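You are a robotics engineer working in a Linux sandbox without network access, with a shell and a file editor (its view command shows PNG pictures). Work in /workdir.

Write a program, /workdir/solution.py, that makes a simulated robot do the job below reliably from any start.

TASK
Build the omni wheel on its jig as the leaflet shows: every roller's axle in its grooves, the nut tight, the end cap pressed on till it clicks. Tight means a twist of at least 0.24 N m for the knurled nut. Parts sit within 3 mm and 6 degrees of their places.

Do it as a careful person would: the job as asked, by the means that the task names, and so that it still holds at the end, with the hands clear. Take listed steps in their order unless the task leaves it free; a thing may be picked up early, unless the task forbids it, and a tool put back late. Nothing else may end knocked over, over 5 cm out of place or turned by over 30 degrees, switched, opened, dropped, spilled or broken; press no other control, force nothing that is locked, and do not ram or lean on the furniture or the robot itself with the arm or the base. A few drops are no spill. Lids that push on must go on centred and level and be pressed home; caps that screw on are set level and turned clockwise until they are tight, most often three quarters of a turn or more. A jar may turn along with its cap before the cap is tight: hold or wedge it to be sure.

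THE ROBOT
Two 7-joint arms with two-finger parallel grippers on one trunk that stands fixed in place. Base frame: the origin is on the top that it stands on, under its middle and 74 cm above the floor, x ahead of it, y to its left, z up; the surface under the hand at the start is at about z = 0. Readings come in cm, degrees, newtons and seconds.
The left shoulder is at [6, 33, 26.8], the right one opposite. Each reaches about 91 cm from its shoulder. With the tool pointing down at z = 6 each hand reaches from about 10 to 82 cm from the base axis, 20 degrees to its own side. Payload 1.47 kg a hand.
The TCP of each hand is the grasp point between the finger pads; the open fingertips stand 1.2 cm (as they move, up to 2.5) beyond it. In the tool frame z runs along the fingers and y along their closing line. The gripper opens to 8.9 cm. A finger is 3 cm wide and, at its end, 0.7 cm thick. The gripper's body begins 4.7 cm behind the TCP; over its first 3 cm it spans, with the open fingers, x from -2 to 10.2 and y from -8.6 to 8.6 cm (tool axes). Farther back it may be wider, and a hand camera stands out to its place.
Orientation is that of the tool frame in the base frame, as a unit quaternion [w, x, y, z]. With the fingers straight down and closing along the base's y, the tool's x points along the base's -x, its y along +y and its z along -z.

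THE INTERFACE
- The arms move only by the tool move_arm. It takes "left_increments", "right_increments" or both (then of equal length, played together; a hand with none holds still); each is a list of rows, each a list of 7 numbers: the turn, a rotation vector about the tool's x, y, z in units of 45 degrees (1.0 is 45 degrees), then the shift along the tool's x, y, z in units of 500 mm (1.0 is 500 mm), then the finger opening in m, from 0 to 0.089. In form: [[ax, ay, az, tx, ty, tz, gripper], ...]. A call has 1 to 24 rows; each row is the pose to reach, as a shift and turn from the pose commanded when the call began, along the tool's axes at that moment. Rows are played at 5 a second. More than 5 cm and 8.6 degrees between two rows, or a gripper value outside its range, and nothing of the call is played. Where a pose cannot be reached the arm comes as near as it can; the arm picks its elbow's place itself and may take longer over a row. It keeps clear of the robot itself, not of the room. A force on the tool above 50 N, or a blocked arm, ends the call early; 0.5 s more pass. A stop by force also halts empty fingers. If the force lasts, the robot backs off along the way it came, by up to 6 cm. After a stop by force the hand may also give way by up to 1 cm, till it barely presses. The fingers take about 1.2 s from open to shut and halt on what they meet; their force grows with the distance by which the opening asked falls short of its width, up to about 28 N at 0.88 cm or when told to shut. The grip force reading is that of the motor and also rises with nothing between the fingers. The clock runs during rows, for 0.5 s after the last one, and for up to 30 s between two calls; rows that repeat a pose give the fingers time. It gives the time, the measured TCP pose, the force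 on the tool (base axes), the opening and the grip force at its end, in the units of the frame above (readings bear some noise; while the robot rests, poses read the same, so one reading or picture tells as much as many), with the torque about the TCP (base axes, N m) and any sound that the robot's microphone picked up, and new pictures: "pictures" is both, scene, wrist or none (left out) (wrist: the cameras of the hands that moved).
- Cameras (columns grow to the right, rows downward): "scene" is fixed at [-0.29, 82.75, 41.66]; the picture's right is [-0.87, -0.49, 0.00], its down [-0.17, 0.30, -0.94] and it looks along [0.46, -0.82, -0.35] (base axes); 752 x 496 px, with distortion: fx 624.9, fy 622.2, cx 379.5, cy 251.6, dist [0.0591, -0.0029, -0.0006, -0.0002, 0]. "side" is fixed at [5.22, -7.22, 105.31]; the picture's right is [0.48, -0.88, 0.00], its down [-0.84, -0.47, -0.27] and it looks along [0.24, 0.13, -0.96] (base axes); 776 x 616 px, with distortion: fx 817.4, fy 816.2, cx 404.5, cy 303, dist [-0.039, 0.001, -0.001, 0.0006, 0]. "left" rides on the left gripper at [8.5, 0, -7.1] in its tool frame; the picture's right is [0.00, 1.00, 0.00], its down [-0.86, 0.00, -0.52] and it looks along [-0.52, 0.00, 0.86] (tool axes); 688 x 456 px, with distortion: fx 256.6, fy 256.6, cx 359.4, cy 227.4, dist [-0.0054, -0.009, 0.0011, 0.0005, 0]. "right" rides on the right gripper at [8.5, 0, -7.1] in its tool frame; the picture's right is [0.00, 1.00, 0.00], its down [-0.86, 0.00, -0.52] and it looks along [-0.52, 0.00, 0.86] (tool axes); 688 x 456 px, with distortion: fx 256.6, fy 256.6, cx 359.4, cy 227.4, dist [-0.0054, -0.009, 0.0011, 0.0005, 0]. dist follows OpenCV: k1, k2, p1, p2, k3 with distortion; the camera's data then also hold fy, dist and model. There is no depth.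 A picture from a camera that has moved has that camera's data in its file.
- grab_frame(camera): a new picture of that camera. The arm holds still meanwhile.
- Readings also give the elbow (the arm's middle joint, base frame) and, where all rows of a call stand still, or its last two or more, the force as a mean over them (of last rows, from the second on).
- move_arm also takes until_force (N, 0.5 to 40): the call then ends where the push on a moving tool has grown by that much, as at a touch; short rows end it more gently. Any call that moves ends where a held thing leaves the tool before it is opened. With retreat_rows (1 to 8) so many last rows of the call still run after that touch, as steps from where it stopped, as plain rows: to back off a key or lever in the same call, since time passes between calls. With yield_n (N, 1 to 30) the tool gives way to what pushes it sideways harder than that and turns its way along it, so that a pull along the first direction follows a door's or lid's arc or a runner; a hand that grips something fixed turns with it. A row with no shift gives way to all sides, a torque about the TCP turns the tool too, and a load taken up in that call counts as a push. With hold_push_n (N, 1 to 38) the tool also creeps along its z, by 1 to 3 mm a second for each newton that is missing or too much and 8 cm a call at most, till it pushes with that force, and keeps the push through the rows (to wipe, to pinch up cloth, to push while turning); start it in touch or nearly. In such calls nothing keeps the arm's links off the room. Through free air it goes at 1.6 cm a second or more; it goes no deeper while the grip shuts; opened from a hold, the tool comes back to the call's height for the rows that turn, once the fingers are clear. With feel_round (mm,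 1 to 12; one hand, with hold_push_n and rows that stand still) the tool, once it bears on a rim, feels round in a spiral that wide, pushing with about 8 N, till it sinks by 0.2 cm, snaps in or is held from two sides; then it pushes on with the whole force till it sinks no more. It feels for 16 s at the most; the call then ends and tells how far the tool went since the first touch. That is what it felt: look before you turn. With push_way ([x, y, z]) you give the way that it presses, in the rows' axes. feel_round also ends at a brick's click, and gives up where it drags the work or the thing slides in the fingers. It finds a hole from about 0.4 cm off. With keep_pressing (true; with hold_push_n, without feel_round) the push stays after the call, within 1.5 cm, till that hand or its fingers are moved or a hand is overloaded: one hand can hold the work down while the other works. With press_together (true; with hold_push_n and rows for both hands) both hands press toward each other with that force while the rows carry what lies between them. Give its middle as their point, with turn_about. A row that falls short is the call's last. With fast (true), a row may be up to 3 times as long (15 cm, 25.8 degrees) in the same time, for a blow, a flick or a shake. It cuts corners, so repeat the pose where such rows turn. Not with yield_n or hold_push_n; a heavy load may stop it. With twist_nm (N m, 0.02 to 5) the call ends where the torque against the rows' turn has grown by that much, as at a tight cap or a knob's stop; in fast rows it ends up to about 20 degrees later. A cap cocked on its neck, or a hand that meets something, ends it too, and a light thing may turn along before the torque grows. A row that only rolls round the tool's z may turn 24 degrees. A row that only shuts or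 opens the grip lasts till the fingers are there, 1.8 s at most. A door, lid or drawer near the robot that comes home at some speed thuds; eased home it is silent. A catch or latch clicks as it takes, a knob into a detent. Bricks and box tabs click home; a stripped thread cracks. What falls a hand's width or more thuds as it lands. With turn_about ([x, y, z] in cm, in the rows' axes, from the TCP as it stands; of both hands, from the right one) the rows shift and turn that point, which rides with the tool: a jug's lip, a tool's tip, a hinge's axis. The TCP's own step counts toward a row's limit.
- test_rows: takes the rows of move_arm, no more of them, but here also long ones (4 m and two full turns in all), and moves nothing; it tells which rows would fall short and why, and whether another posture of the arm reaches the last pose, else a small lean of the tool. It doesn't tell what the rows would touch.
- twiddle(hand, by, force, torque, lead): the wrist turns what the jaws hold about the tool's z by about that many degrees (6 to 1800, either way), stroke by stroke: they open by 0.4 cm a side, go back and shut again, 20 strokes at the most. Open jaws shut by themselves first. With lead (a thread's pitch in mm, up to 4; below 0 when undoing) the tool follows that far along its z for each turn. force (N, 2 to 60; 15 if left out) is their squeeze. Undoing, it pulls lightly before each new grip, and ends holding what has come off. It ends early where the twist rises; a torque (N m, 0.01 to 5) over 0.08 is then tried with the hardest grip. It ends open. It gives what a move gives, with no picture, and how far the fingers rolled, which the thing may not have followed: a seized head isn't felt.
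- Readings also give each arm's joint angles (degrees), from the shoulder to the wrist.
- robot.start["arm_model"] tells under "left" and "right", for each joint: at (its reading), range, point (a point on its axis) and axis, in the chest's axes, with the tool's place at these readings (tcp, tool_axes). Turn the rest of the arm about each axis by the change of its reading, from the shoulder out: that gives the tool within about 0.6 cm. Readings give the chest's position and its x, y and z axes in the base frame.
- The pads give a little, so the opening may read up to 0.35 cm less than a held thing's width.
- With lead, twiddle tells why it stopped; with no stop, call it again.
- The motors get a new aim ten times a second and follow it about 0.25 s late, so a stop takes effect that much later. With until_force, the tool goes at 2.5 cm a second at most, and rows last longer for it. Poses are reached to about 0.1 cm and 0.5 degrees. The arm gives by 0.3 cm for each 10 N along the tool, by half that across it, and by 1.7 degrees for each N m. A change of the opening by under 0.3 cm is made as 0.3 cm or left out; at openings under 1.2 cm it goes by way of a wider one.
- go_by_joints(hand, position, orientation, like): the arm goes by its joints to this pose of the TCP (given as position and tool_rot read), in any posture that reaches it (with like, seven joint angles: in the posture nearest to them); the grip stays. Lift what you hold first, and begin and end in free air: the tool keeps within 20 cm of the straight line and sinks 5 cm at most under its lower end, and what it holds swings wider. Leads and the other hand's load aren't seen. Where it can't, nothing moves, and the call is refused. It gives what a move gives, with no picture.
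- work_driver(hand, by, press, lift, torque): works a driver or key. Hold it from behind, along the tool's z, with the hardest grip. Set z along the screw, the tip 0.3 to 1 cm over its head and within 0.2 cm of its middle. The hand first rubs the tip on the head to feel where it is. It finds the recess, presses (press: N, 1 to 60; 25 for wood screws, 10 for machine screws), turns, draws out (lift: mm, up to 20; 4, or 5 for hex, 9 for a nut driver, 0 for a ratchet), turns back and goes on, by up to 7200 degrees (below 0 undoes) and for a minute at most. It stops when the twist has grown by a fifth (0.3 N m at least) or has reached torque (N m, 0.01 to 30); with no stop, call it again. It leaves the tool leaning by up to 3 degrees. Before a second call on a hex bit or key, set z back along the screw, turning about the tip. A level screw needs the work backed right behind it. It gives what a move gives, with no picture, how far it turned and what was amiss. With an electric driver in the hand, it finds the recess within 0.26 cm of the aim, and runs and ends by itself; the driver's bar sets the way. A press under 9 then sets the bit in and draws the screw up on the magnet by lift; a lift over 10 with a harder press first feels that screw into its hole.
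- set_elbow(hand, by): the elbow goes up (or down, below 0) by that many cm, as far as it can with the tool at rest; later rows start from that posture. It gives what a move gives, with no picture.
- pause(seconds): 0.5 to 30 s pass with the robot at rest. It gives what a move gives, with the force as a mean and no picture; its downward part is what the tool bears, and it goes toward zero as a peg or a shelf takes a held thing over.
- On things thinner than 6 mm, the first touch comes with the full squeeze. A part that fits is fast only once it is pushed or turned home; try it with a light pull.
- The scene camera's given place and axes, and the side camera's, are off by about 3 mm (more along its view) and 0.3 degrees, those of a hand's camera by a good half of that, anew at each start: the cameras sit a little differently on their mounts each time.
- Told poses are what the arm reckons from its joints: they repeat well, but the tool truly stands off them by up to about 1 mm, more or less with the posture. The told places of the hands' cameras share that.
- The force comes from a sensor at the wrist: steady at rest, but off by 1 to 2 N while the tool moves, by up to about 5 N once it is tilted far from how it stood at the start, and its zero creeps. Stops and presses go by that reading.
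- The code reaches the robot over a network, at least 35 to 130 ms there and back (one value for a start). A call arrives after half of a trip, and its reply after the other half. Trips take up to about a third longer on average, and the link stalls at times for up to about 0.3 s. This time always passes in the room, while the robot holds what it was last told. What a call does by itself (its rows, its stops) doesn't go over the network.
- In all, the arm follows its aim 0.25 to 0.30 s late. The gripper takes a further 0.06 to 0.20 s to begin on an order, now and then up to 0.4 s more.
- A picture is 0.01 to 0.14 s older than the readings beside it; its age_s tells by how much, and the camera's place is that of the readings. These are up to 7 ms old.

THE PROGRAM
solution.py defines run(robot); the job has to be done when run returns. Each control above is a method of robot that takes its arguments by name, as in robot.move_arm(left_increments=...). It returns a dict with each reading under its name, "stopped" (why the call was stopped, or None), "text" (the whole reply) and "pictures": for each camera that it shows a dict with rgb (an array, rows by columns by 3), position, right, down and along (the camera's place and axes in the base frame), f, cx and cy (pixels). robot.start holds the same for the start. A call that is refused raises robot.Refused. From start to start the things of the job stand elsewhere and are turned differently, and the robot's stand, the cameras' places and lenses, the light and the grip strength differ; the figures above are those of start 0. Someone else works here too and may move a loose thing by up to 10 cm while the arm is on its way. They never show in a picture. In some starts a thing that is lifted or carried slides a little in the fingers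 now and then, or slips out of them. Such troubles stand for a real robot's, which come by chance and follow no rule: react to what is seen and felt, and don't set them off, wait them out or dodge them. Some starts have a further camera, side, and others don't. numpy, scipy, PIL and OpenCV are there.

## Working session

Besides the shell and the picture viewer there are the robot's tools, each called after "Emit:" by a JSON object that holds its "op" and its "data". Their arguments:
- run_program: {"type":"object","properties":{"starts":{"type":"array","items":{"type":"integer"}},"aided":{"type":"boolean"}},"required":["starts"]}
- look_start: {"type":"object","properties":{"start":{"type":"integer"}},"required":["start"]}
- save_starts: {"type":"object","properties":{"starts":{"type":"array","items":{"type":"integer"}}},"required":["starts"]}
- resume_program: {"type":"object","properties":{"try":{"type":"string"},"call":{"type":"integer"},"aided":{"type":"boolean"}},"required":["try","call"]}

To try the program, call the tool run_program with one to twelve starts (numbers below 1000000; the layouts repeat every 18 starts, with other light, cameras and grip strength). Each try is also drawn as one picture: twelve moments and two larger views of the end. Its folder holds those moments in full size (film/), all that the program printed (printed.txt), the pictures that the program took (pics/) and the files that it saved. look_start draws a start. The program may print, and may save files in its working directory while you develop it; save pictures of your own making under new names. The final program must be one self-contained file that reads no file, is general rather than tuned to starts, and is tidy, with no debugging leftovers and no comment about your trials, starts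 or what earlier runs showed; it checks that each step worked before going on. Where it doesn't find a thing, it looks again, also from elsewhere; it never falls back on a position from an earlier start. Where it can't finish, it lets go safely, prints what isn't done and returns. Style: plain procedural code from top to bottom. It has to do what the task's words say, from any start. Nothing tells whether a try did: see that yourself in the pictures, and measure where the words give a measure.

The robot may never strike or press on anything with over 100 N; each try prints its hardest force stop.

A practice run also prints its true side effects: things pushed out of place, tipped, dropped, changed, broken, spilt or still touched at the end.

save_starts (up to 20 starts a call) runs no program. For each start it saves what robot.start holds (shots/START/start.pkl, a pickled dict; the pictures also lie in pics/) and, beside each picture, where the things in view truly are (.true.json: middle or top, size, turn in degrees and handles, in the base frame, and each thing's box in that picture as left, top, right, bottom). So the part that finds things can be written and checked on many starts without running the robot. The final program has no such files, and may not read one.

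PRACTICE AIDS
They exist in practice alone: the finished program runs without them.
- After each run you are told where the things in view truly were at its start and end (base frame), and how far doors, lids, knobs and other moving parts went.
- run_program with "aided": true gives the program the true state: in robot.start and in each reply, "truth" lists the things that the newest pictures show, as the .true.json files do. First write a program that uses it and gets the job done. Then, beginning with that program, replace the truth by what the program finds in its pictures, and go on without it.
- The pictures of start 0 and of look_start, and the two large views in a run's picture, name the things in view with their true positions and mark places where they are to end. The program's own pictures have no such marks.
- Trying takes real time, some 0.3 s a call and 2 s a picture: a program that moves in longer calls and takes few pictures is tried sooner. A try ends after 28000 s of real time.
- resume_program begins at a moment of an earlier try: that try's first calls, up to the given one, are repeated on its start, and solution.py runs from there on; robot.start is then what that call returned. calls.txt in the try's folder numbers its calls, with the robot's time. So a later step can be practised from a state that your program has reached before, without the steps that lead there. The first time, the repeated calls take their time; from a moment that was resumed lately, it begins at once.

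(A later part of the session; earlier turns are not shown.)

View /workdir/pics/a.png

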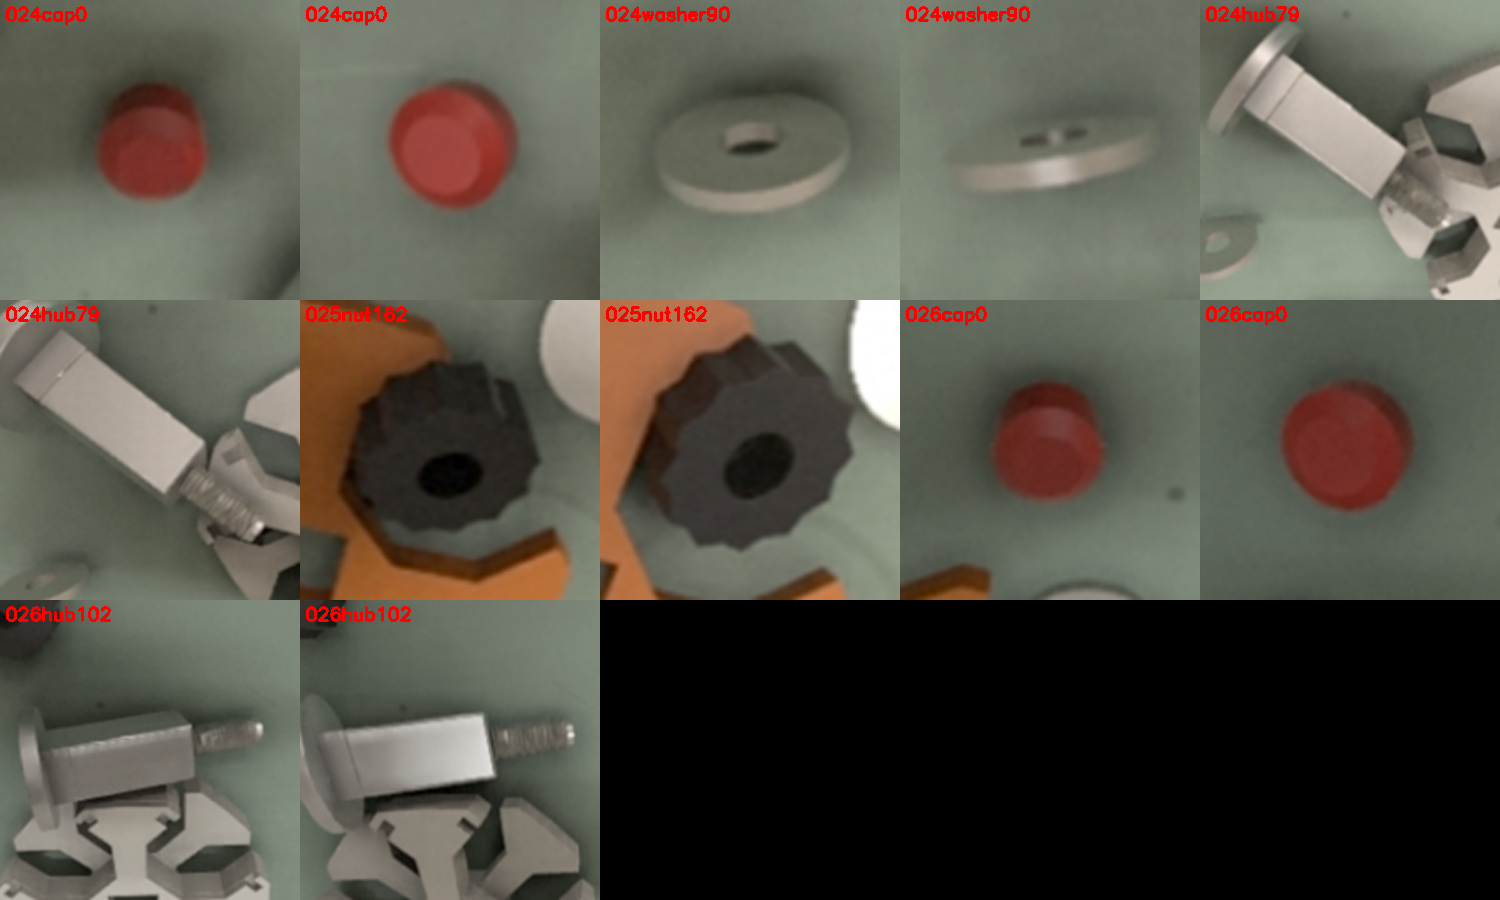

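```bash
cd /workdir && ls && wc -l src/*.py dev/*.py && cat dev/build.sh && cat src/a_base.py src/b_shapes.py
```

```text
__pycache__
dev
pics
runs
shots
solution.py
src
start0
    75 src/a_base.py
   163 src/b_shapes.py
   262 src/c_arms.py
    92 src/d_camera.py
   193 src/e_fit.py
   121 src/f_survey.py
   332 src/g_pick.py
   171 src/h_place.py
    75 src/i_finish.py
   101 src/z_run.py
    83 dev/base.py
    37 dev/c1.py
    13 dev/c2.py
    21 dev/c3.py
    24 dev/cal.py
    21 dev/cal2.py
     9 dev/cat.py
    14 dev/e1.py
    28 dev/e2.py
    26 dev/e3.py
    11 dev/e4.py
    30 dev/ev.py
     8 dev/g1.py
    71 dev/hooks.py
    33 dev/k1.py
    13 dev/k2.py
    27 dev/k3.py
    10 dev/k4.py
    24 dev/k5.py
     9 dev/k6.py
   135 dev/kin.py
    39 dev/lib.py
     9 dev/m1.py
     7 dev/m2.py
    13 dev/m3.py
    10 dev/m4.py
    17 dev/m5.py
   168 dev/meas.py
    20 dev/r1.py
    15 dev/r2.py
    21 dev/rect.py
    14 dev/sheet.py
     4 dev/show.py
    11 dev/sub.py
     6 dev/t1.py
    10 dev/t2.py
    10 dev/t3.py
    11 dev/t4.py
    15 dev/t5.py
     6 dev/t6.py
    24 dev/t7.py
    24 dev/t8.py
     9 dev/t9.py
    24 dev/v1.py
    24 dev/v2.py
    56 dev/v3.py
    15 dev/w1.py
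    19 dev/w2.py
    14 dev/w3.py
    21 dev/x1.py
  2868 total
#!/bin/bash
# build.sh [resume.pkl] [extra.py]
cd /workdir
cat src/*.py dev/hooks.py > solution.py
if [ -n "$1" ]; then echo "RESUME = '/workdir/$1'" >> solution.py; else echo "RESUME = None" >> solution.py; fi
if [ -n "$2" ]; then cat $2 >> solution.py; fi
python3 -m py_compile solution.py && wc -l solution.py
"""Builds the omni wheel on its jig. Lengths are in cm, angles in degrees, poses are 4 x 4 matrices."""
import functools
import itertools
import math

import cv2
import numpy as np
from numpy.linalg import inv, norm
from scipy.spatial import cKDTree
from scipy.spatial.transform import Rotation

HANDS = ("left", "right")
DOWN = np.diag([-1.0, 1.0, -1.0, 1.0])  # fingers down, camera looking along x
NOW = {}     # the robot, its newest readings, and for each hand its opening and what it holds
ARM = {}     # kinematics of each arm
MOUNT = {}   # pose of each hand's camera in its tool frame
ROOM = {}    # the wall on the right and the leaflet
THINGS = []  # what has been found: kind, pose, and whether it is built in
TRIED = []   # grips that have been tried: hand and tool pose


# ---------------------------------------------------------------- poses

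def pose(place=(0, 0, 0), yaw=0, pitch=0, roll=0):
    T = np.eye(4)
    T[:3, :3] = Rotation.from_euler("ZYX", [yaw, pitch, roll], degrees=True).as_matrix()
    T[:3, 3] = place
    return T


def put(T, points):
    return np.asarray(points) @ T[:3, :3].T + T[:3, 3]


def nudged(T, step, axes=np.eye(3)):
    """T shifted by step[:3] and turned about its own origin by step[3:], both along the given axes."""
    step = np.r_[step, np.zeros(6 - len(step))]
    out = T.copy()
    out[:3, 3] += axes @ step[:3]
    out[:3, :3] = Rotation.from_rotvec(axes @ step[3:], degrees=True).as_matrix() @ T[:3, :3]
    return out


def raised(T, height):
    return nudged(T, [0, 0, height])


def step_between(A, B, axes=np.eye(3)):
    """The step that nudges A into B."""
    turn = Rotation.from_matrix(B[:3, :3] @ A[:3, :3].T).as_rotvec(degrees=True)
    return np.r_[axes.T @ (B[:3, 3] - A[:3, 3]), axes.T @ turn]


def yaw_of(T):
    return math.degrees(math.atan2(T[1, 0], T[0, 0]))


def tool(hand):
    T = pose(NOW["reply"][hand + "_position"] + NOW[hand]["offset"])
    T[:3, :3] = Rotation.from_quat(np.roll(NOW["reply"][hand + "_tool_rot"], -1)).as_matrix()
    return T


def joints(hand):
    return np.array(NOW["reply"][hand + "_joint angles"], float)


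def width(hand):
    return NOW["reply"][hand + "_width"]


def other(hand):
    return HANDS[hand == "left"]


# ---------------------------------------------------------------- shapes of the parts and the gripper

CELL = 0.025
SEAT = 4.84  # from the wheel's axis to a roller's axle


def circle(radius, count=48):
    angle = np.arange(count) * 2 * np.pi / count
    return np.c_[np.cos(angle), np.sin(angle)] * np.reshape(radius, (-1, 1))


def oblong(x, y, offset=(0, 0)):
    return np.array([[x, y], [-x, y], [-x, -y], [x, -y]]) + offset


def star(yaw, grooves=False):
    """Outline of a spider's layer with a notch for a roller toward yaw."""
    groove = [(4.6, 2.42), (4.6, 3.06), (5.07, 3.06), (5.07, 2.42)] * grooves
    half = np.array([(1.99, 1.1), (3.39, 2.42), *groove, (5.38, 2.42), (5.38, 3.09)])
    arm = np.vstack([half, [(4.3, 4.3)], half[::-1, ::-1]])
    return np.vstack([arm @ pose(yaw=yaw + 90 * k)[:2, :2].T for k in range(4)])


def spider(low, high, yaw, grooves=False):
    hole, floor = oblong(1.14, 1.14), high - 0.39 * grooves
    return [(star(yaw), low, floor, hole)] + [(star(yaw, True), floor, high, hole)] * grooves


def barrel(z):
    return 1.39 - 0.48 * (z / 2.33) ** 2


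# Each thing as flat slabs (outline, bottom, top, hole) and turned pieces (radius against height, bore).
SLABS = {
    "jig": [(oblong(5.37, 5.37), 0, 0.81, None), (oblong(0.44, 0.44), 2.75, 4.15, None)],
    "hub": [(oblong(1.085, 1.085), 0.58, 5.89, None)],
    "inner spider": spider(0, 1.65, 0, True),
    "middle spider": spider(0, 1.27, 0) + spider(1.27, 2.92, 45, True),
    "outer spider": spider(0, 0.9, 45),
    "nut": [(circle([1.77, 1.58] * 12, 24), 0, 1.39, circle(0.61, 24))],
    "rest": [(oblong(2.5, 0.8), 0, 1.0, None)],
    "tray": [(oblong(9.2, 3.2), 0, 0.3, None)] + [(oblong(9.2, 0.4, (0, y)), 0.3, 2.2, None) for y in (-2.8, 2.8)],
}
TURNED = {
    "jig": [([(2.2, 0.81), (2.2, 2.75)], 0)],
    "hub": [([(2.3, 0), (2.3, 0.58)], 0), ([(0.5, 5.89), (0.5, 9.06)], 0)],
    "washer": [([(1.9, 0), (1.9, 0.4)], 0.64)],
    "rest": [([(0.5, 1.0), (0.5, 1.7)], 0)],
    "wheel": [([(6.3, 3.3), (6.3, 9.2)], 0), ([(1.8, 9.2), (1.8, 12.2)], 0)],
    "cap": [([(1.09, 0), (1.09, 1.16)], 0), ([(1.09, 1.16), (0.7, 1.59)], 0)],
    "roller": [([(barrel(z), z) for z in np.linspace(-2.33, 2.33, 15)], 0),
               ([(0.15, -3.0), (0.15, -2.33)], 0), ([(0.15, 2.33), (0.15, 3.0)], 0)],
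}


def line_points(a, b):
    count = max(1, int(norm(b - a) / 0.2))
    points = a + ((np.arange(count) + 0.5) / count)[:, None] * (b - a)
    return np.c_[points, np.tile((b - a) / norm(b - a), (count, 1))]


def solid_at(model, points):
    cell = np.clip((points - model["low"]) / CELL + 0.5, 0, model["last"]).astype(np.intp)
    return (model["plan"][cell[..., 1], cell[..., 0]] & model["levels"][cell[..., 2]]) > 0


@functools.cache
def shape(kind):
    """A thing's volume, its sharp edges (point and direction), its round flanks and points all over its skin."""
    slabs, edges, flanks = list(SLABS.get(kind, [])), [], []
    rims = [(loop, z) for outline, low, high, hole in slabs for loop in (outline, hole) for z in (low, high)]
    for outline, low, high, hole in slabs:
        for corner in [*outline, *(hole if hole is not None and len(hole) == 4 else [])]:
            edges.append(line_points(np.r_[corner, low], np.r_[corner, high]))
    for profile, bore in TURNED.get(kind, []):
        hole = circle(bore, 24) if bore else None
        rims += [(loop, z) for r, z in (profile[0], profile[-1]) for loop in (circle(r, int(10 + 22 * r)), hole)]
        for (r0, z0), (r1, z1) in itertools.pairwise(profile):
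            slabs.append((circle(min(r0, r1)), z0, z1, hole))
            flanks += [(r, z, (r1 - r0) / (z1 - z0)) for r, z, *_ in line_points(np.array([r0, z0]), np.array([r1, z1]))]
    corners = np.array([(*p, z) for outline, low, high, _ in slabs for p in outline for z in (low, high)])
    model = {"low": corners.min(0) - 0.1, "high": corners.max(0) + 0.1, "flanks": np.reshape(flanks, (-1, 3)),
             "frame": pose(pitch=90 * (kind == "roller"))}
    size = np.ceil((model["high"] - model["low"]) / CELL).astype(int)
    model.update(last=size - 1, plan=np.zeros(size[1::-1], np.uint32), levels=np.zeros(size[2], np.uint32))
    heights = model["low"][2] + CELL * np.arange(size[2])
    for bit, (outline, low, high, hole) in enumerate(slabs):
        loops = [np.round((loop - model["low"][:2]) / CELL).astype(np.int32) for loop in (outline, hole) if loop is not None]
        mask = cv2.erode(cv2.fillPoly(np.zeros(size[1::-1], np.uint8), loops, 1), np.ones((3, 3)))
        model["plan"] |= mask.astype(np.uint32) << bit
        model["levels"] |= ((heights > low - 0.001) & (heights < high + 0.001)).astype(np.uint32) << bit
    level = np.vstack([line_points(np.r_[a, z], np.r_[b, z]) for loop, z in rims if loop is not None
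                       for a, b in zip(loop, np.roll(loop, -1, 0))])
    across = np.cross(level[:, 3:], [0, 0, 0.09])
    around = sum(solid_at(model, level[:, :3] + s * across + [0, 0, up]) for s in (-1, 1) for up in (-0.09, 0.09))
    model["edges"] = np.vstack(edges + [level[(around % 2 == 1) | (kind in ("roller", "cap"))]])
    grid = np.stack(np.meshgrid(*[np.arange(a + 0.16, b, 0.22) for a, b in zip(model["low"], model["high"])]), -1)
    grid = grid[solid_at(model, grid)]
    buried = np.all([solid_at(model, grid + d) for d in 0.23 * np.r_[np.eye(3), -np.eye(3)]], 0)
    model["skin"] = np.random.default_rng(0).permutation(np.vstack([grid[~buried], model["edges"][:, :3]]))
    return model


def skin(thing):
    model = shape(thing["kind"])
    return put(thing["pose"] @ model["frame"], model["skin"])


def outline(kind, T, eye):
    """Points and directions of the edges that the thing may show to this eye."""
    model = shape(kind)
    T = T @ model["frame"]
    eye, (r, z, slope), edges = put(inv(T), eye), model["flanks"].T, [model["edges"]]
    spread = (r + slope * (eye[2] - z)) / max(1e-6, norm(eye[:2]))
    for side in (1, -1):
        angle = math.atan2(eye[1], eye[0]) + side * np.arccos(np.clip(spread, -1, 1))
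        points = np.c_[r * np.cos(angle), r * np.sin(angle), z]
        along = np.cross(np.c_[np.cos(angle), np.sin(angle), -slope], points - eye)
        edges.append(np.c_[points, along / norm(along, axis=1)[:, None]][abs(spread) < 1])
    edges = np.vstack(edges)
    if kind in ("washer", "hub"):  # steel mirrors what is around it, which wipes out the edges at its foot
        edges = edges[(edges[:, 2] > 0.39) & ((edges[:, 2] > 0.8) | (norm(edges[:, :2], axis=1) > 1.6) | (kind == "washer"))]
    return put(T, edges[:, :3]), edges[:, 3:] @ T[:3, :3].T


def crossing(points, eye, low, high):
    """Where the sight lines from points (0) to the eye (1) enter and leave a box."""
    ray = eye - points + 1e-9
    a, b = (low - points) / ray, (high - points) / ray
    return np.maximum(np.minimum(a, b).max(-1), 0), np.minimum(np.maximum(a, b).min(-1), 1)


def hides(kind, T, points, eye):
    model = shape(kind)
    back = inv(T @ model["frame"])
    points, eye = put(back, points), put(back, eye)
    enter, leave = crossing(points, eye, model["low"], model["high"])
    enter = np.maximum(enter, 0.06 / norm(eye - points, axis=1))
    hidden = leave > enter
    share = enter[hidden, None] + (leave - enter)[hidden, None] * np.linspace(0, 1, 40) ** 1.5
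    hidden[hidden] = solid_at(model, points[hidden, None] + share[..., None] * (eye - points[hidden, None])).any(1)
    return hidden


def fingertip(opening):
    """How far the fingertips stand beyond the TCP; they swing on links."""
    return math.sqrt(5.7 ** 2 - (opening / 2 - 0.75) ** 2) - 3.17


def gripper_boxes(opening):
    """The gripper as boxes in the tool frame: their low corners and their high corners."""
    y, z = opening / 2, fingertip(opening)
    knuckle = 5.2 + 0.4 * opening
    half = [(-1.5, y, z - 1.4, 1.5, y + 0.72, z), (-1.5, y, z - 4.6, 1.5, y + 1.3, z - 1.4),
            (-2, 0, -7.5, 2, knuckle, -4.3), (-2.8, 0, -18, 2.8, 5.2, -6.5)]
    for k in range(4):
        out, depth = np.interp([k, k + 1], [0, 4], [y + 1.3, knuckle]), np.interp(k, [0, 4], [z - 3.7, -4.3])
        half.append((-1.7, out[0] - 1.5, -4.3, 1.7, out[1], depth))
    boxes = np.array(half + [(a, -e, c, d, -b, f) for a, b, c, d, e, f in half]
                     + [(6.8, -1.6, -10, 10.3, 1.6, -5.5), (2, -1, -14, 7, 1, -8.5), (-5, -2, -18, -2, 2, -7)])
    return boxes[:, :3], boxes[:, 3:]
```

```bash
cd /workdir && cat src/c_arms.py src/d_camera.py
```

```text
# ---------------------------------------------------------------- arms

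# Balls that enclose the right arm (the left is its mirror): link, place from the shoulder at zero angles, radius.
LINK_BALLS = np.array([
    [1, 0, 7, 0, 5.2], [1, 0, 7, 8, 5.2], [1, 0, 3.5, 13, 5], [1, 0, 0, 18, 5], [2, 2, 0, 24, 5],
    [2, 5.25, 0, 29.3, 5.2], [3, 5.25, -8, 29.3, 5.5], [3, 1.5, -7.5, 35, 5.2], [3, -2.5, -4, 41, 4.8],
    [3, -2.5, 0, 46, 4.5], [4, -2.5, -1, 52, 4.3], [4, -2.5, -5, 58, 4], [4, -2.5, -6, 63.5, 4.3],
    [5, -2.5, 0, 63.5, 4.3], [5, -10.1, 0, 62, 4.5], [5, -10.1, 0, 68, 4.3]])
TOOL_BALLS = np.array([[0, 0, -14, 4.3], [0, 0, -8.5, 4], [8.7, 0, -8, 2.3], [5.5, 0, -10.5, 1.5],
                       [-3.5, 0, -10, 2.3], [0, 4.5, -6, 2.2], [0, -4.5, -6, 2.2], [0, 0, 0, 2.5]])
RADII = np.r_[LINK_BALLS[:, 4], TOOL_BALLS[:, 3]]
BERTH = np.r_[np.full(len(RADII) - 3, 2.4), 3.9, 3.9, 2.4]  # what the robot keeps between these and its other arm
HIGH = 20  # height of the TCP at which a hand and its load pass over everything on the table


def load_arms(start):
    chest, axes = np.array(start["chest position"], float), np.array(start["chest axes"], float).T
    for hand, told in start["arm_model"].items():
        axis = np.array(told["axis"]) @ axes.T
        ARM[hand] = {"at": np.array(told["at"]), "range": np.array(told["range"]).T,
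                     "point": np.array(told["point"]) @ axes.T + chest, "axis": axis / norm(axis, axis=1)[:, None],
                     "tcp": axes @ told["tcp"] + chest, "tool": axes @ np.array(told["tool_axes"]).T}
        point, axis, tcp, R, _ = [part[0] for part in forward(hand, np.zeros((1, 7)))]
        ARM[hand].update(at=np.zeros(7), point=point, axis=axis, tcp=tcp, tool=R,
                         balls=point[0] + LINK_BALLS[:, 1:4] * [1, 1 if hand == "right" else -1, 1])


def forward(hand, q):
    """Joint points, joint axes, TCP, tool axes and link turns for the postures q (n x 7)."""
    arm, n = ARM[hand], len(q)
    R, shift = np.tile(np.eye(3), (n, 1, 1)), np.zeros((n, 3))
    points, axes, turns = np.empty((n, 7, 3)), np.empty((n, 7, 3)), np.empty((n, 7, 3, 3))
    angles = np.radians(q - arm["at"])[..., None, None]
    for i, (point, (x, y, z)) in enumerate(zip(arm["point"], arm["axis"])):
        points[:, i], axes[:, i] = R @ point + shift, R @ arm["axis"][i]
        K = np.array([[0, -z, y], [z, 0, -x], [-y, x, 0]])
        R = turns[:, i] = R @ (np.eye(3) + np.sin(angles[:, i]) * K + (1 - np.cos(angles[:, i])) * (K @ K))
        shift = points[:, i] - R @ point
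    return points, axes, R @ arm["tcp"] + shift, R @ arm["tool"], turns


def reach(hand, q, T, rounds):
    """Moves the postures q by the least joint motion to the tool pose T; also tells which got there."""
    for _ in range(rounds):
        points, axes, tcp, R, _ = forward(hand, q)
        miss = np.c_[(T[:3, 3] - tcp) / 30, Rotation.from_matrix(T[:3, :3] @ R.transpose(0, 2, 1)).as_rotvec()]
        J = np.concatenate([np.cross(axes, tcp[:, None] - points) / 30, axes], 2)
        dq = np.degrees(J @ np.linalg.solve(J.transpose(0, 2, 1) @ J + 1e-3 * np.eye(6), miss[..., None]))[..., 0]
        q = np.clip(q + dq * np.minimum(1, 25 / (abs(dq).max(1, keepdims=True) + 1e-9)), *ARM[hand]["range"])
    return q, norm(miss, axis=1) < 3e-3


def arm_balls(hand, q):
    points, _, tcp, R, turns = forward(hand, q)
    k = LINK_BALLS[:, 0].astype(int)
    links = points[:, k] + np.einsum("nkij,kj->nki", turns[:, k], ARM[hand]["balls"] - ARM[hand]["point"][k])
    return np.concatenate([links, tcp[:, None] + TOOL_BALLS[:, :3] @ R.transpose(0, 2, 1)], 1)


def rod_distance(points, a, b):
    a, along = np.array(a, float), np.subtract(b, a)
    t = np.clip((points - a) @ along / (along @ along), 0, 1)
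    return norm(points - a - t[..., None] * along, axis=-1)


def room_distance(points):
    """Distance of points from the walls, the leaflet and the robot's camera mast with its foot and plate."""
    x, y, z = np.moveaxis(put(inv(ROOM["leaflet"]), points), -1, 0)
    board = np.maximum.reduce([0.587 * z - 0.81 * x, abs(y) - 21, z - 26.5])
    foot = np.maximum(norm(points[..., :2] - [-0.6, 0], axis=-1) - 5.5, points[..., 2] - 8)
    plate = abs(points - [-3, 0, 9.7]) - [10, 2.5, 1.4]
    return np.minimum.reduce([board, 20.5 - x, points[..., 1] - ROOM["wall"], foot,
                              norm(np.maximum(plate, 0), axis=-1) + np.minimum(plate.max(-1), 0),
                              rod_distance(points, [-1, 0, 11], [-19, 0, 80]) - 2.3])


def arm_clearance(hand, q):
    """For each posture, the least gap between the arm and the room, the robot and the parts' height.
    Down among the parts the gripper is left to gripper_gap()."""
    balls, links = arm_balls(hand, q), len(LINK_BALLS)
    gap = room_distance(balls)
    gap[:, links:] += np.where(balls[:, -1:, 2] < HIGH - 3, 6, 1)
    gap[:, :links] = np.minimum(gap[:, :links], balls[:, :links, 2] - 11)
    for side in HANDS:
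        shoulder, k = ARM[side]["point"][0], 8 * (side == hand)
        column = rod_distance(balls, shoulder * [1, 1, 0], shoulder) - 5.2 - BERTH * (side != hand)
        gap[:, k:] = np.minimum(gap, column)[:, k:]
    gap[:, 12:] = np.minimum(gap[:, 12:], (norm(balls[:, 12:, None] - balls[:, None, :4], axis=-1) - RADII[:4]).min(2))
    return (gap - RADII).min(1)


def gap_between_arms(hand, q, q_other):
    apart = norm(arm_balls(hand, q)[:, :, None] - arm_balls(other(hand), q_other[None])[0], axis=-1)
    return (apart - RADII - RADII[:, None] - np.maximum(BERTH, BERTH[:, None])).min((1, 2))


def posture_cost(hand, q):
    low, high = ARM[hand]["range"]
    slack, gap = np.minimum(q - low, high - q) - [0, 0, 0, 6, 0, 0, 0], arm_clearance(hand, q)
    return ((np.maximum(0, 15 - slack) ** 2).sum(1) / 10 + 3 * np.maximum(0, 5 - gap) ** 2
            + 1000 * ((gap < 0.5) | (slack.min(1) < 3)))


def postures(hand, poses):
    """Runs of postures in which the arm follows the poses, best first, with their costs."""
    aim = poses[0][:3, 3] - ARM[hand]["point"][0]
    bearing = math.degrees(math.atan2(aim[1], aim[0])) * (1 if hand == "right" else -1)
    seeds = [[bearing + swing, lift, -swing * k, 130, -0.3 * swing, 70, roll] for swing in range(-100, 101, 20)
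             for lift, k in ((-20, 1), (20, 1), (-50, 0.7)) for roll in (-100, 100)]
    first, ok = reach(hand, np.array([joints(hand)] + seeds), poses[0], 24)
    run = [first[ok]]
    if not ok.any():
        return [], np.zeros(0)
    cost = posture_cost(hand, run[0])
    for T in poses[1:]:
        q, ok = reach(hand, run[-1], T, 7)
        run, cost = run + [q], np.maximum(cost, posture_cost(hand, q) + 1000 * ~ok)
    cost += (abs(run[0][:, 2]) + abs(run[0][:, 4])) / 20 + abs(run[0] - joints(hand)).sum(1) / 60
    order = [i for i in np.argsort(cost) if cost[i] < 1000]
    return np.stack(run, 1)[order], cost[order]


def call(name, **arguments):
    NOW["reply"] = getattr(NOW["robot"], name)(**arguments)
    NOW["heard"] += "".join(line for line in NOW["reply"]["text"].splitlines() if line.startswith("heard"))
    return NOW["reply"]


def aimed(hand):
    return NOW[hand]["aim"]


def note_aim(hand, T):
    """Keeps the pose that the arm has been sent to: rows count from it, and the measured pose scatters round it."""
    miss = step_between(T, tool(hand))
    log("      aim", hand, miss) if 0.14 < norm(miss[:3]) else None  # dbg
    NOW[hand]["aim"] = T if norm(miss[:3]) < 0.25 and norm(miss[3:]) < 1.5 else tool(hand)


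def move(hand, T, opening=None, step=3.0, rest=0, **options):
    """Moves the tool along a straight line to T, or holds it still for None. Tells why it stopped early, if so."""
    if opening is not None:
        NOW[hand]["opening"] = opening
    while True:
        here = aimed(hand)
        way = np.zeros(6) if T is None else step_between(here, T, here[:3, :3])
        count = max(1, math.ceil(max(norm(way[:3]) / step, norm(way[3:]) / 7)))
        shares = np.minimum(1, np.arange(1, count + rest + 1) / count)[:24]
        rows = [[*(way[3:] * s / 45), *(way[:3] * s / 50), NOW[hand]["opening"] / 100] for s in shares]
        reply = call("move_arm", **{hand + "_increments": np.array(rows).tolist()}, **options)
        stopped = reply["stopped"] or ("out of reach" if "out of reach" in reply["text"] else None)
        share = put(inv(here), tool(hand)[:3, 3]) @ way[:3] / (way[:3] @ way[:3] + 1e-9) if stopped else shares[-1]
        on_line = "hold_push_n" not in options and (not stopped or "row's line" in stopped)
        note_aim(hand, nudged(here, share * way, here[:3, :3]) if on_line else tool(hand))
        if stopped or count <= 24 or norm(step_between(here, tool(hand))) < 1:
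            return stopped


def grip(hand, opening):
    move(hand, None, opening, rest=2)


def lift(hand):
    if aimed(hand)[2, 3] < HIGH - 0.5:
        move(hand, above(aimed(hand)))


def way_to(hand, run):
    """The postures from the present one to the end of a run, or None if the room or the parts are in the way."""
    way = joints(hand) + np.linspace(0, 1, 21)[:, None] * (run[0] - joints(hand))
    gap, heights = arm_clearance(hand, way), forward(hand, way)[2][:, 2]
    if gap.min() > min(1, gap[0] - 0.1, gap[-1] - 0.1) and heights.min() > min(HIGH, heights[0]) - 2.5:
        return np.vstack([way, run[1:]])
    return None


def clear_of_other(hand, way, q_other):
    gap = gap_between_arms(hand, way, q_other)
    return gap.min() > min(0.5, gap[0] - 0.1) and gap[-1] > 0.5


def swing(hand, T, q):
    if NOW[hand]["thing"] and not holds(hand):
        return False
    try:
        call("go_by_joints", hand=hand, position=(T[:3, 3] - NOW[hand]["offset"]).tolist(), like=q.tolist(),
             orientation=np.roll(Rotation.from_matrix(T[:3, :3]).as_quat(), 1).tolist())
    except NOW["robot"].Refused:
        return False
    note_aim(hand, T)
    return norm(step_between(tool(hand), T)[:3]) < 1


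def rest_poses(hand):
    side = 1 if hand == "left" else -1
    return [pose([33, 35 * side, 33]) @ DOWN, pose([30, 33 * side, 66], 0, -40) @ DOWN]


def swing_to(hand, T, passing=None):
    """Goes by the joints to T in the best posture with a clear way there that also clears the other arm's postures."""
    for run in postures(hand, [T])[0]:
        if passing is None or clear_of_other(other(hand), passing, run[0]):
            way = way_to(hand, run)
            if way is not None and clear_of_other(hand, way, joints(other(hand))) and swing(hand, T, run[0]):
                return True
    return False


def park(hand, passing=None):
    """Takes a hand out of the way; if postures of the other arm are given, out of their way too."""
    if passing is None and any(norm((tool(hand) - T)[:3, 3]) < 2 for T in rest_poses(hand)):
        return True
    lift(hand)
    for attempt in range(3 if passing is None else 1):
        log("park: no way", hand, attempt, joints(hand)) if attempt else None  # dbg
        if attempt == 2:
            move(hand, above_middle(hand))
        if attempt > 0:
            swing_to(hand, aimed(hand))
        if any(swing_to(hand, T, passing) for T in rest_poses(hand)):
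            return True
    return False


def above(T):
    return raised(T, max(0, HIGH - T[2, 3]))


def above_middle(hand):
    """The tool as it is turned now, high over the middle of the table."""
    return nudged(tool(hand), [28, 0, 28] - tool(hand)[:3, 3])


def travel(hand, *poses):
    """Brings the tool over the table to above the first pose, ready to go on through all of them."""
    poses = [above(poses[0]), *poses]
    if not len(postures(hand, poses)[0]):
        return False
    park(other(hand))
    lift(hand)
    for detour in (None, rest_poses(hand)[0], pose([30, 0, 30]) @ DOWN):
        if NOW[hand]["thing"] and not holds(hand):
            break
        if detour is not None:
            log("travel: detour", hand, joints(hand))  # dbg
            if not go_over(hand, [detour]):
                continue
        if go_over(hand, poses):
            return True
    return False


def go_over(hand, poses):
    """Goes by the joints to the first pose, in a posture that suits the others too; the other arm makes room."""
    ways = [way for run in postures(hand, poses)[0][:25] for way in [way_to(hand, run)] if way is not None]
    clear = [way for way in ways if clear_of_other(hand, way, joints(other(hand)))]
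    if any(swing(hand, poses[0], way[20]) for way in clear[:4]):
        return True
    log("go over: making room", hand, len(ways), len(clear))  # dbg
    return any(park(other(hand), way) and swing(hand, poses[0], way[20]) for way in ways[:5])


# ---------------------------------------------------------------- pictures

def told_camera(picture):
    T = pose(picture["position"])
    T[:3, :3] = Rotation.from_matrix(np.array([picture["right"], picture["down"], picture["along"]]).T).as_matrix()
    return T


def load_cameras(start):
    for hand in HANDS:
        MOUNT[hand] = inv(tool(hand)) @ told_camera(start["pictures"][hand])
        NOW[hand]["told mount"] = MOUNT[hand]


def gradients(image):
    return [cv2.Sobel(image, -1, dx, 1 - dx, ksize=3, scale=1 / 8) for dx in (1, 0)]


def edge_field(image, floor):
    """Direction of the edges as a vector at twice their angle: of length 1 at clear edges, 0 on even ground."""
    gx, gy = gradients(image)
    xx, yy, xy = [(a * b).sum(2) for a, b in ((gx, gx), (gy, gy), (gx, gy))]
    return np.dstack([xx - yy, 2 * xy]) / (xx + yy + (floor * (image.mean(2) + 0.15)) ** 2)[..., None]


def between(values, low, high, soft):
    return np.clip(np.minimum(values - low, high - values) / soft + 0.5, 0, 1)


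def colour_maps(hand, image):
    """How well each pixel fits each colour, judged against the table as this hand's camera first saw it."""
    level = np.log(image + 0.03)
    red, blue, light = level[..., 0] - level[..., 1], level[..., 2] - level[..., 1], level.mean(2)
    if "table" not in NOW[hand]:
        counts, bins = np.histogram(red[:len(red) // 2], 100, (-0.5, 0.5))
        table = abs(red - bins[counts.argmax()] - 0.005) < 0.03
        NOW[hand]["table"] = [np.median(channel[table]) for channel in (red, blue, light)]
    red, blue = red - NOW[hand]["table"][0], blue - NOW[hand]["table"][1]
    table = between(red, -0.1, 0.065, 0.04) * between(blue, -0.12, 0.12, 0.05)
    light = light - (np.median(light[table > 0.9]) if table.mean() > 0.05 else NOW[hand]["table"][2])
    neutral = between(red, 0.065, 0.24, 0.04) * between(blue, -0.06, 0.3, 0.05)
    return {"table": table, "grey": neutral * between(light, -0.55, 9, 0.2), "dark": neutral * between(light, -9, -0.42, 0.2),
            "steel": neutral * between(light, -0.95, 9, 0.2),
            "wood": between(red, 0.21, 0.5, 0.05) * between(blue, -0.5, -0.04, 0.05), "blue": between(blue, 0.38, 9, 0.2),
            "orange": between(red, 0.48, 1.1, 0.1) * between(blue, -9, -0.22, 0.1),
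            "red": between(red, 0.55, 9, 0.2) * between(blue, -0.22, 0.3, 0.1)}


def make_view(hand, picture):
    T = tool(hand)
    T[:3, :3] = told_camera(picture)[:3, :3] @ NOW[hand]["told mount"][:3, :3].T
    image = cv2.GaussianBlur(picture["rgb"].astype(np.float32) / 255, (0, 0), 0.7)
    return {"hand": hand, "tool": T, "opening": width(hand), "lens": picture, "image": image,
            "gradients": gradients(image), "colours": colour_maps(hand, image)}


def look(hand):
    return make_view(hand, NOW["robot"].grab_frame(camera=hand)["pictures"][hand])


def camera(view):
    return view["tool"] @ MOUNT[view["hand"]]


def project(view, points):
    lens = view["lens"]
    x, y, z = np.moveaxis(put(inv(camera(view)), points), -1, 0)
    x, y = [np.clip(c / np.maximum(z, 1e-3), -1.7, 1.7) for c in (x, y)]
    k1, k2, p1, p2, k3 = lens["dist"]
    r2 = np.minimum(x * x + y * y, 3.2)
    scale = 1 + r2 * (k1 + r2 * (k2 + r2 * k3))
    return np.stack([lens["f"] * (x * scale + 2 * p1 * x * y + p2 * (r2 + 2 * x * x)) + lens["cx"],
                     lens["fy"] * (y * scale + 2 * p2 * x * y + p1 * (r2 + 2 * y * y)) + lens["cy"]], -1)


def sample(image, pixels):
    pixels = pixels.astype(np.float32)
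    return cv2.remap(image, pixels if pixels.ndim == 3 else pixels[None], None, cv2.INTER_LINEAR).reshape(
        *pixels.shape[:-1], *image.shape[2:])


def in_sight(view, points):
    """Whether points lie in the picture and not behind the gripper."""
    pixels = project(view, points)
    seen = np.all((pixels > 4) & (pixels < np.array(view["image"].shape[1::-1]) - 5), -1)
    low, high = gripper_boxes(view["opening"])
    enter, leave = crossing(put(inv(view["tool"]), points[seen])[:, None], MOUNT[view["hand"]][:3, 3],
                            low[:-3] - [0.1, 0, 0], high[:-3] + [0.1, 0, 0.1])
    seen[seen] = ~(leave > enter).any(1)
    return seen
```

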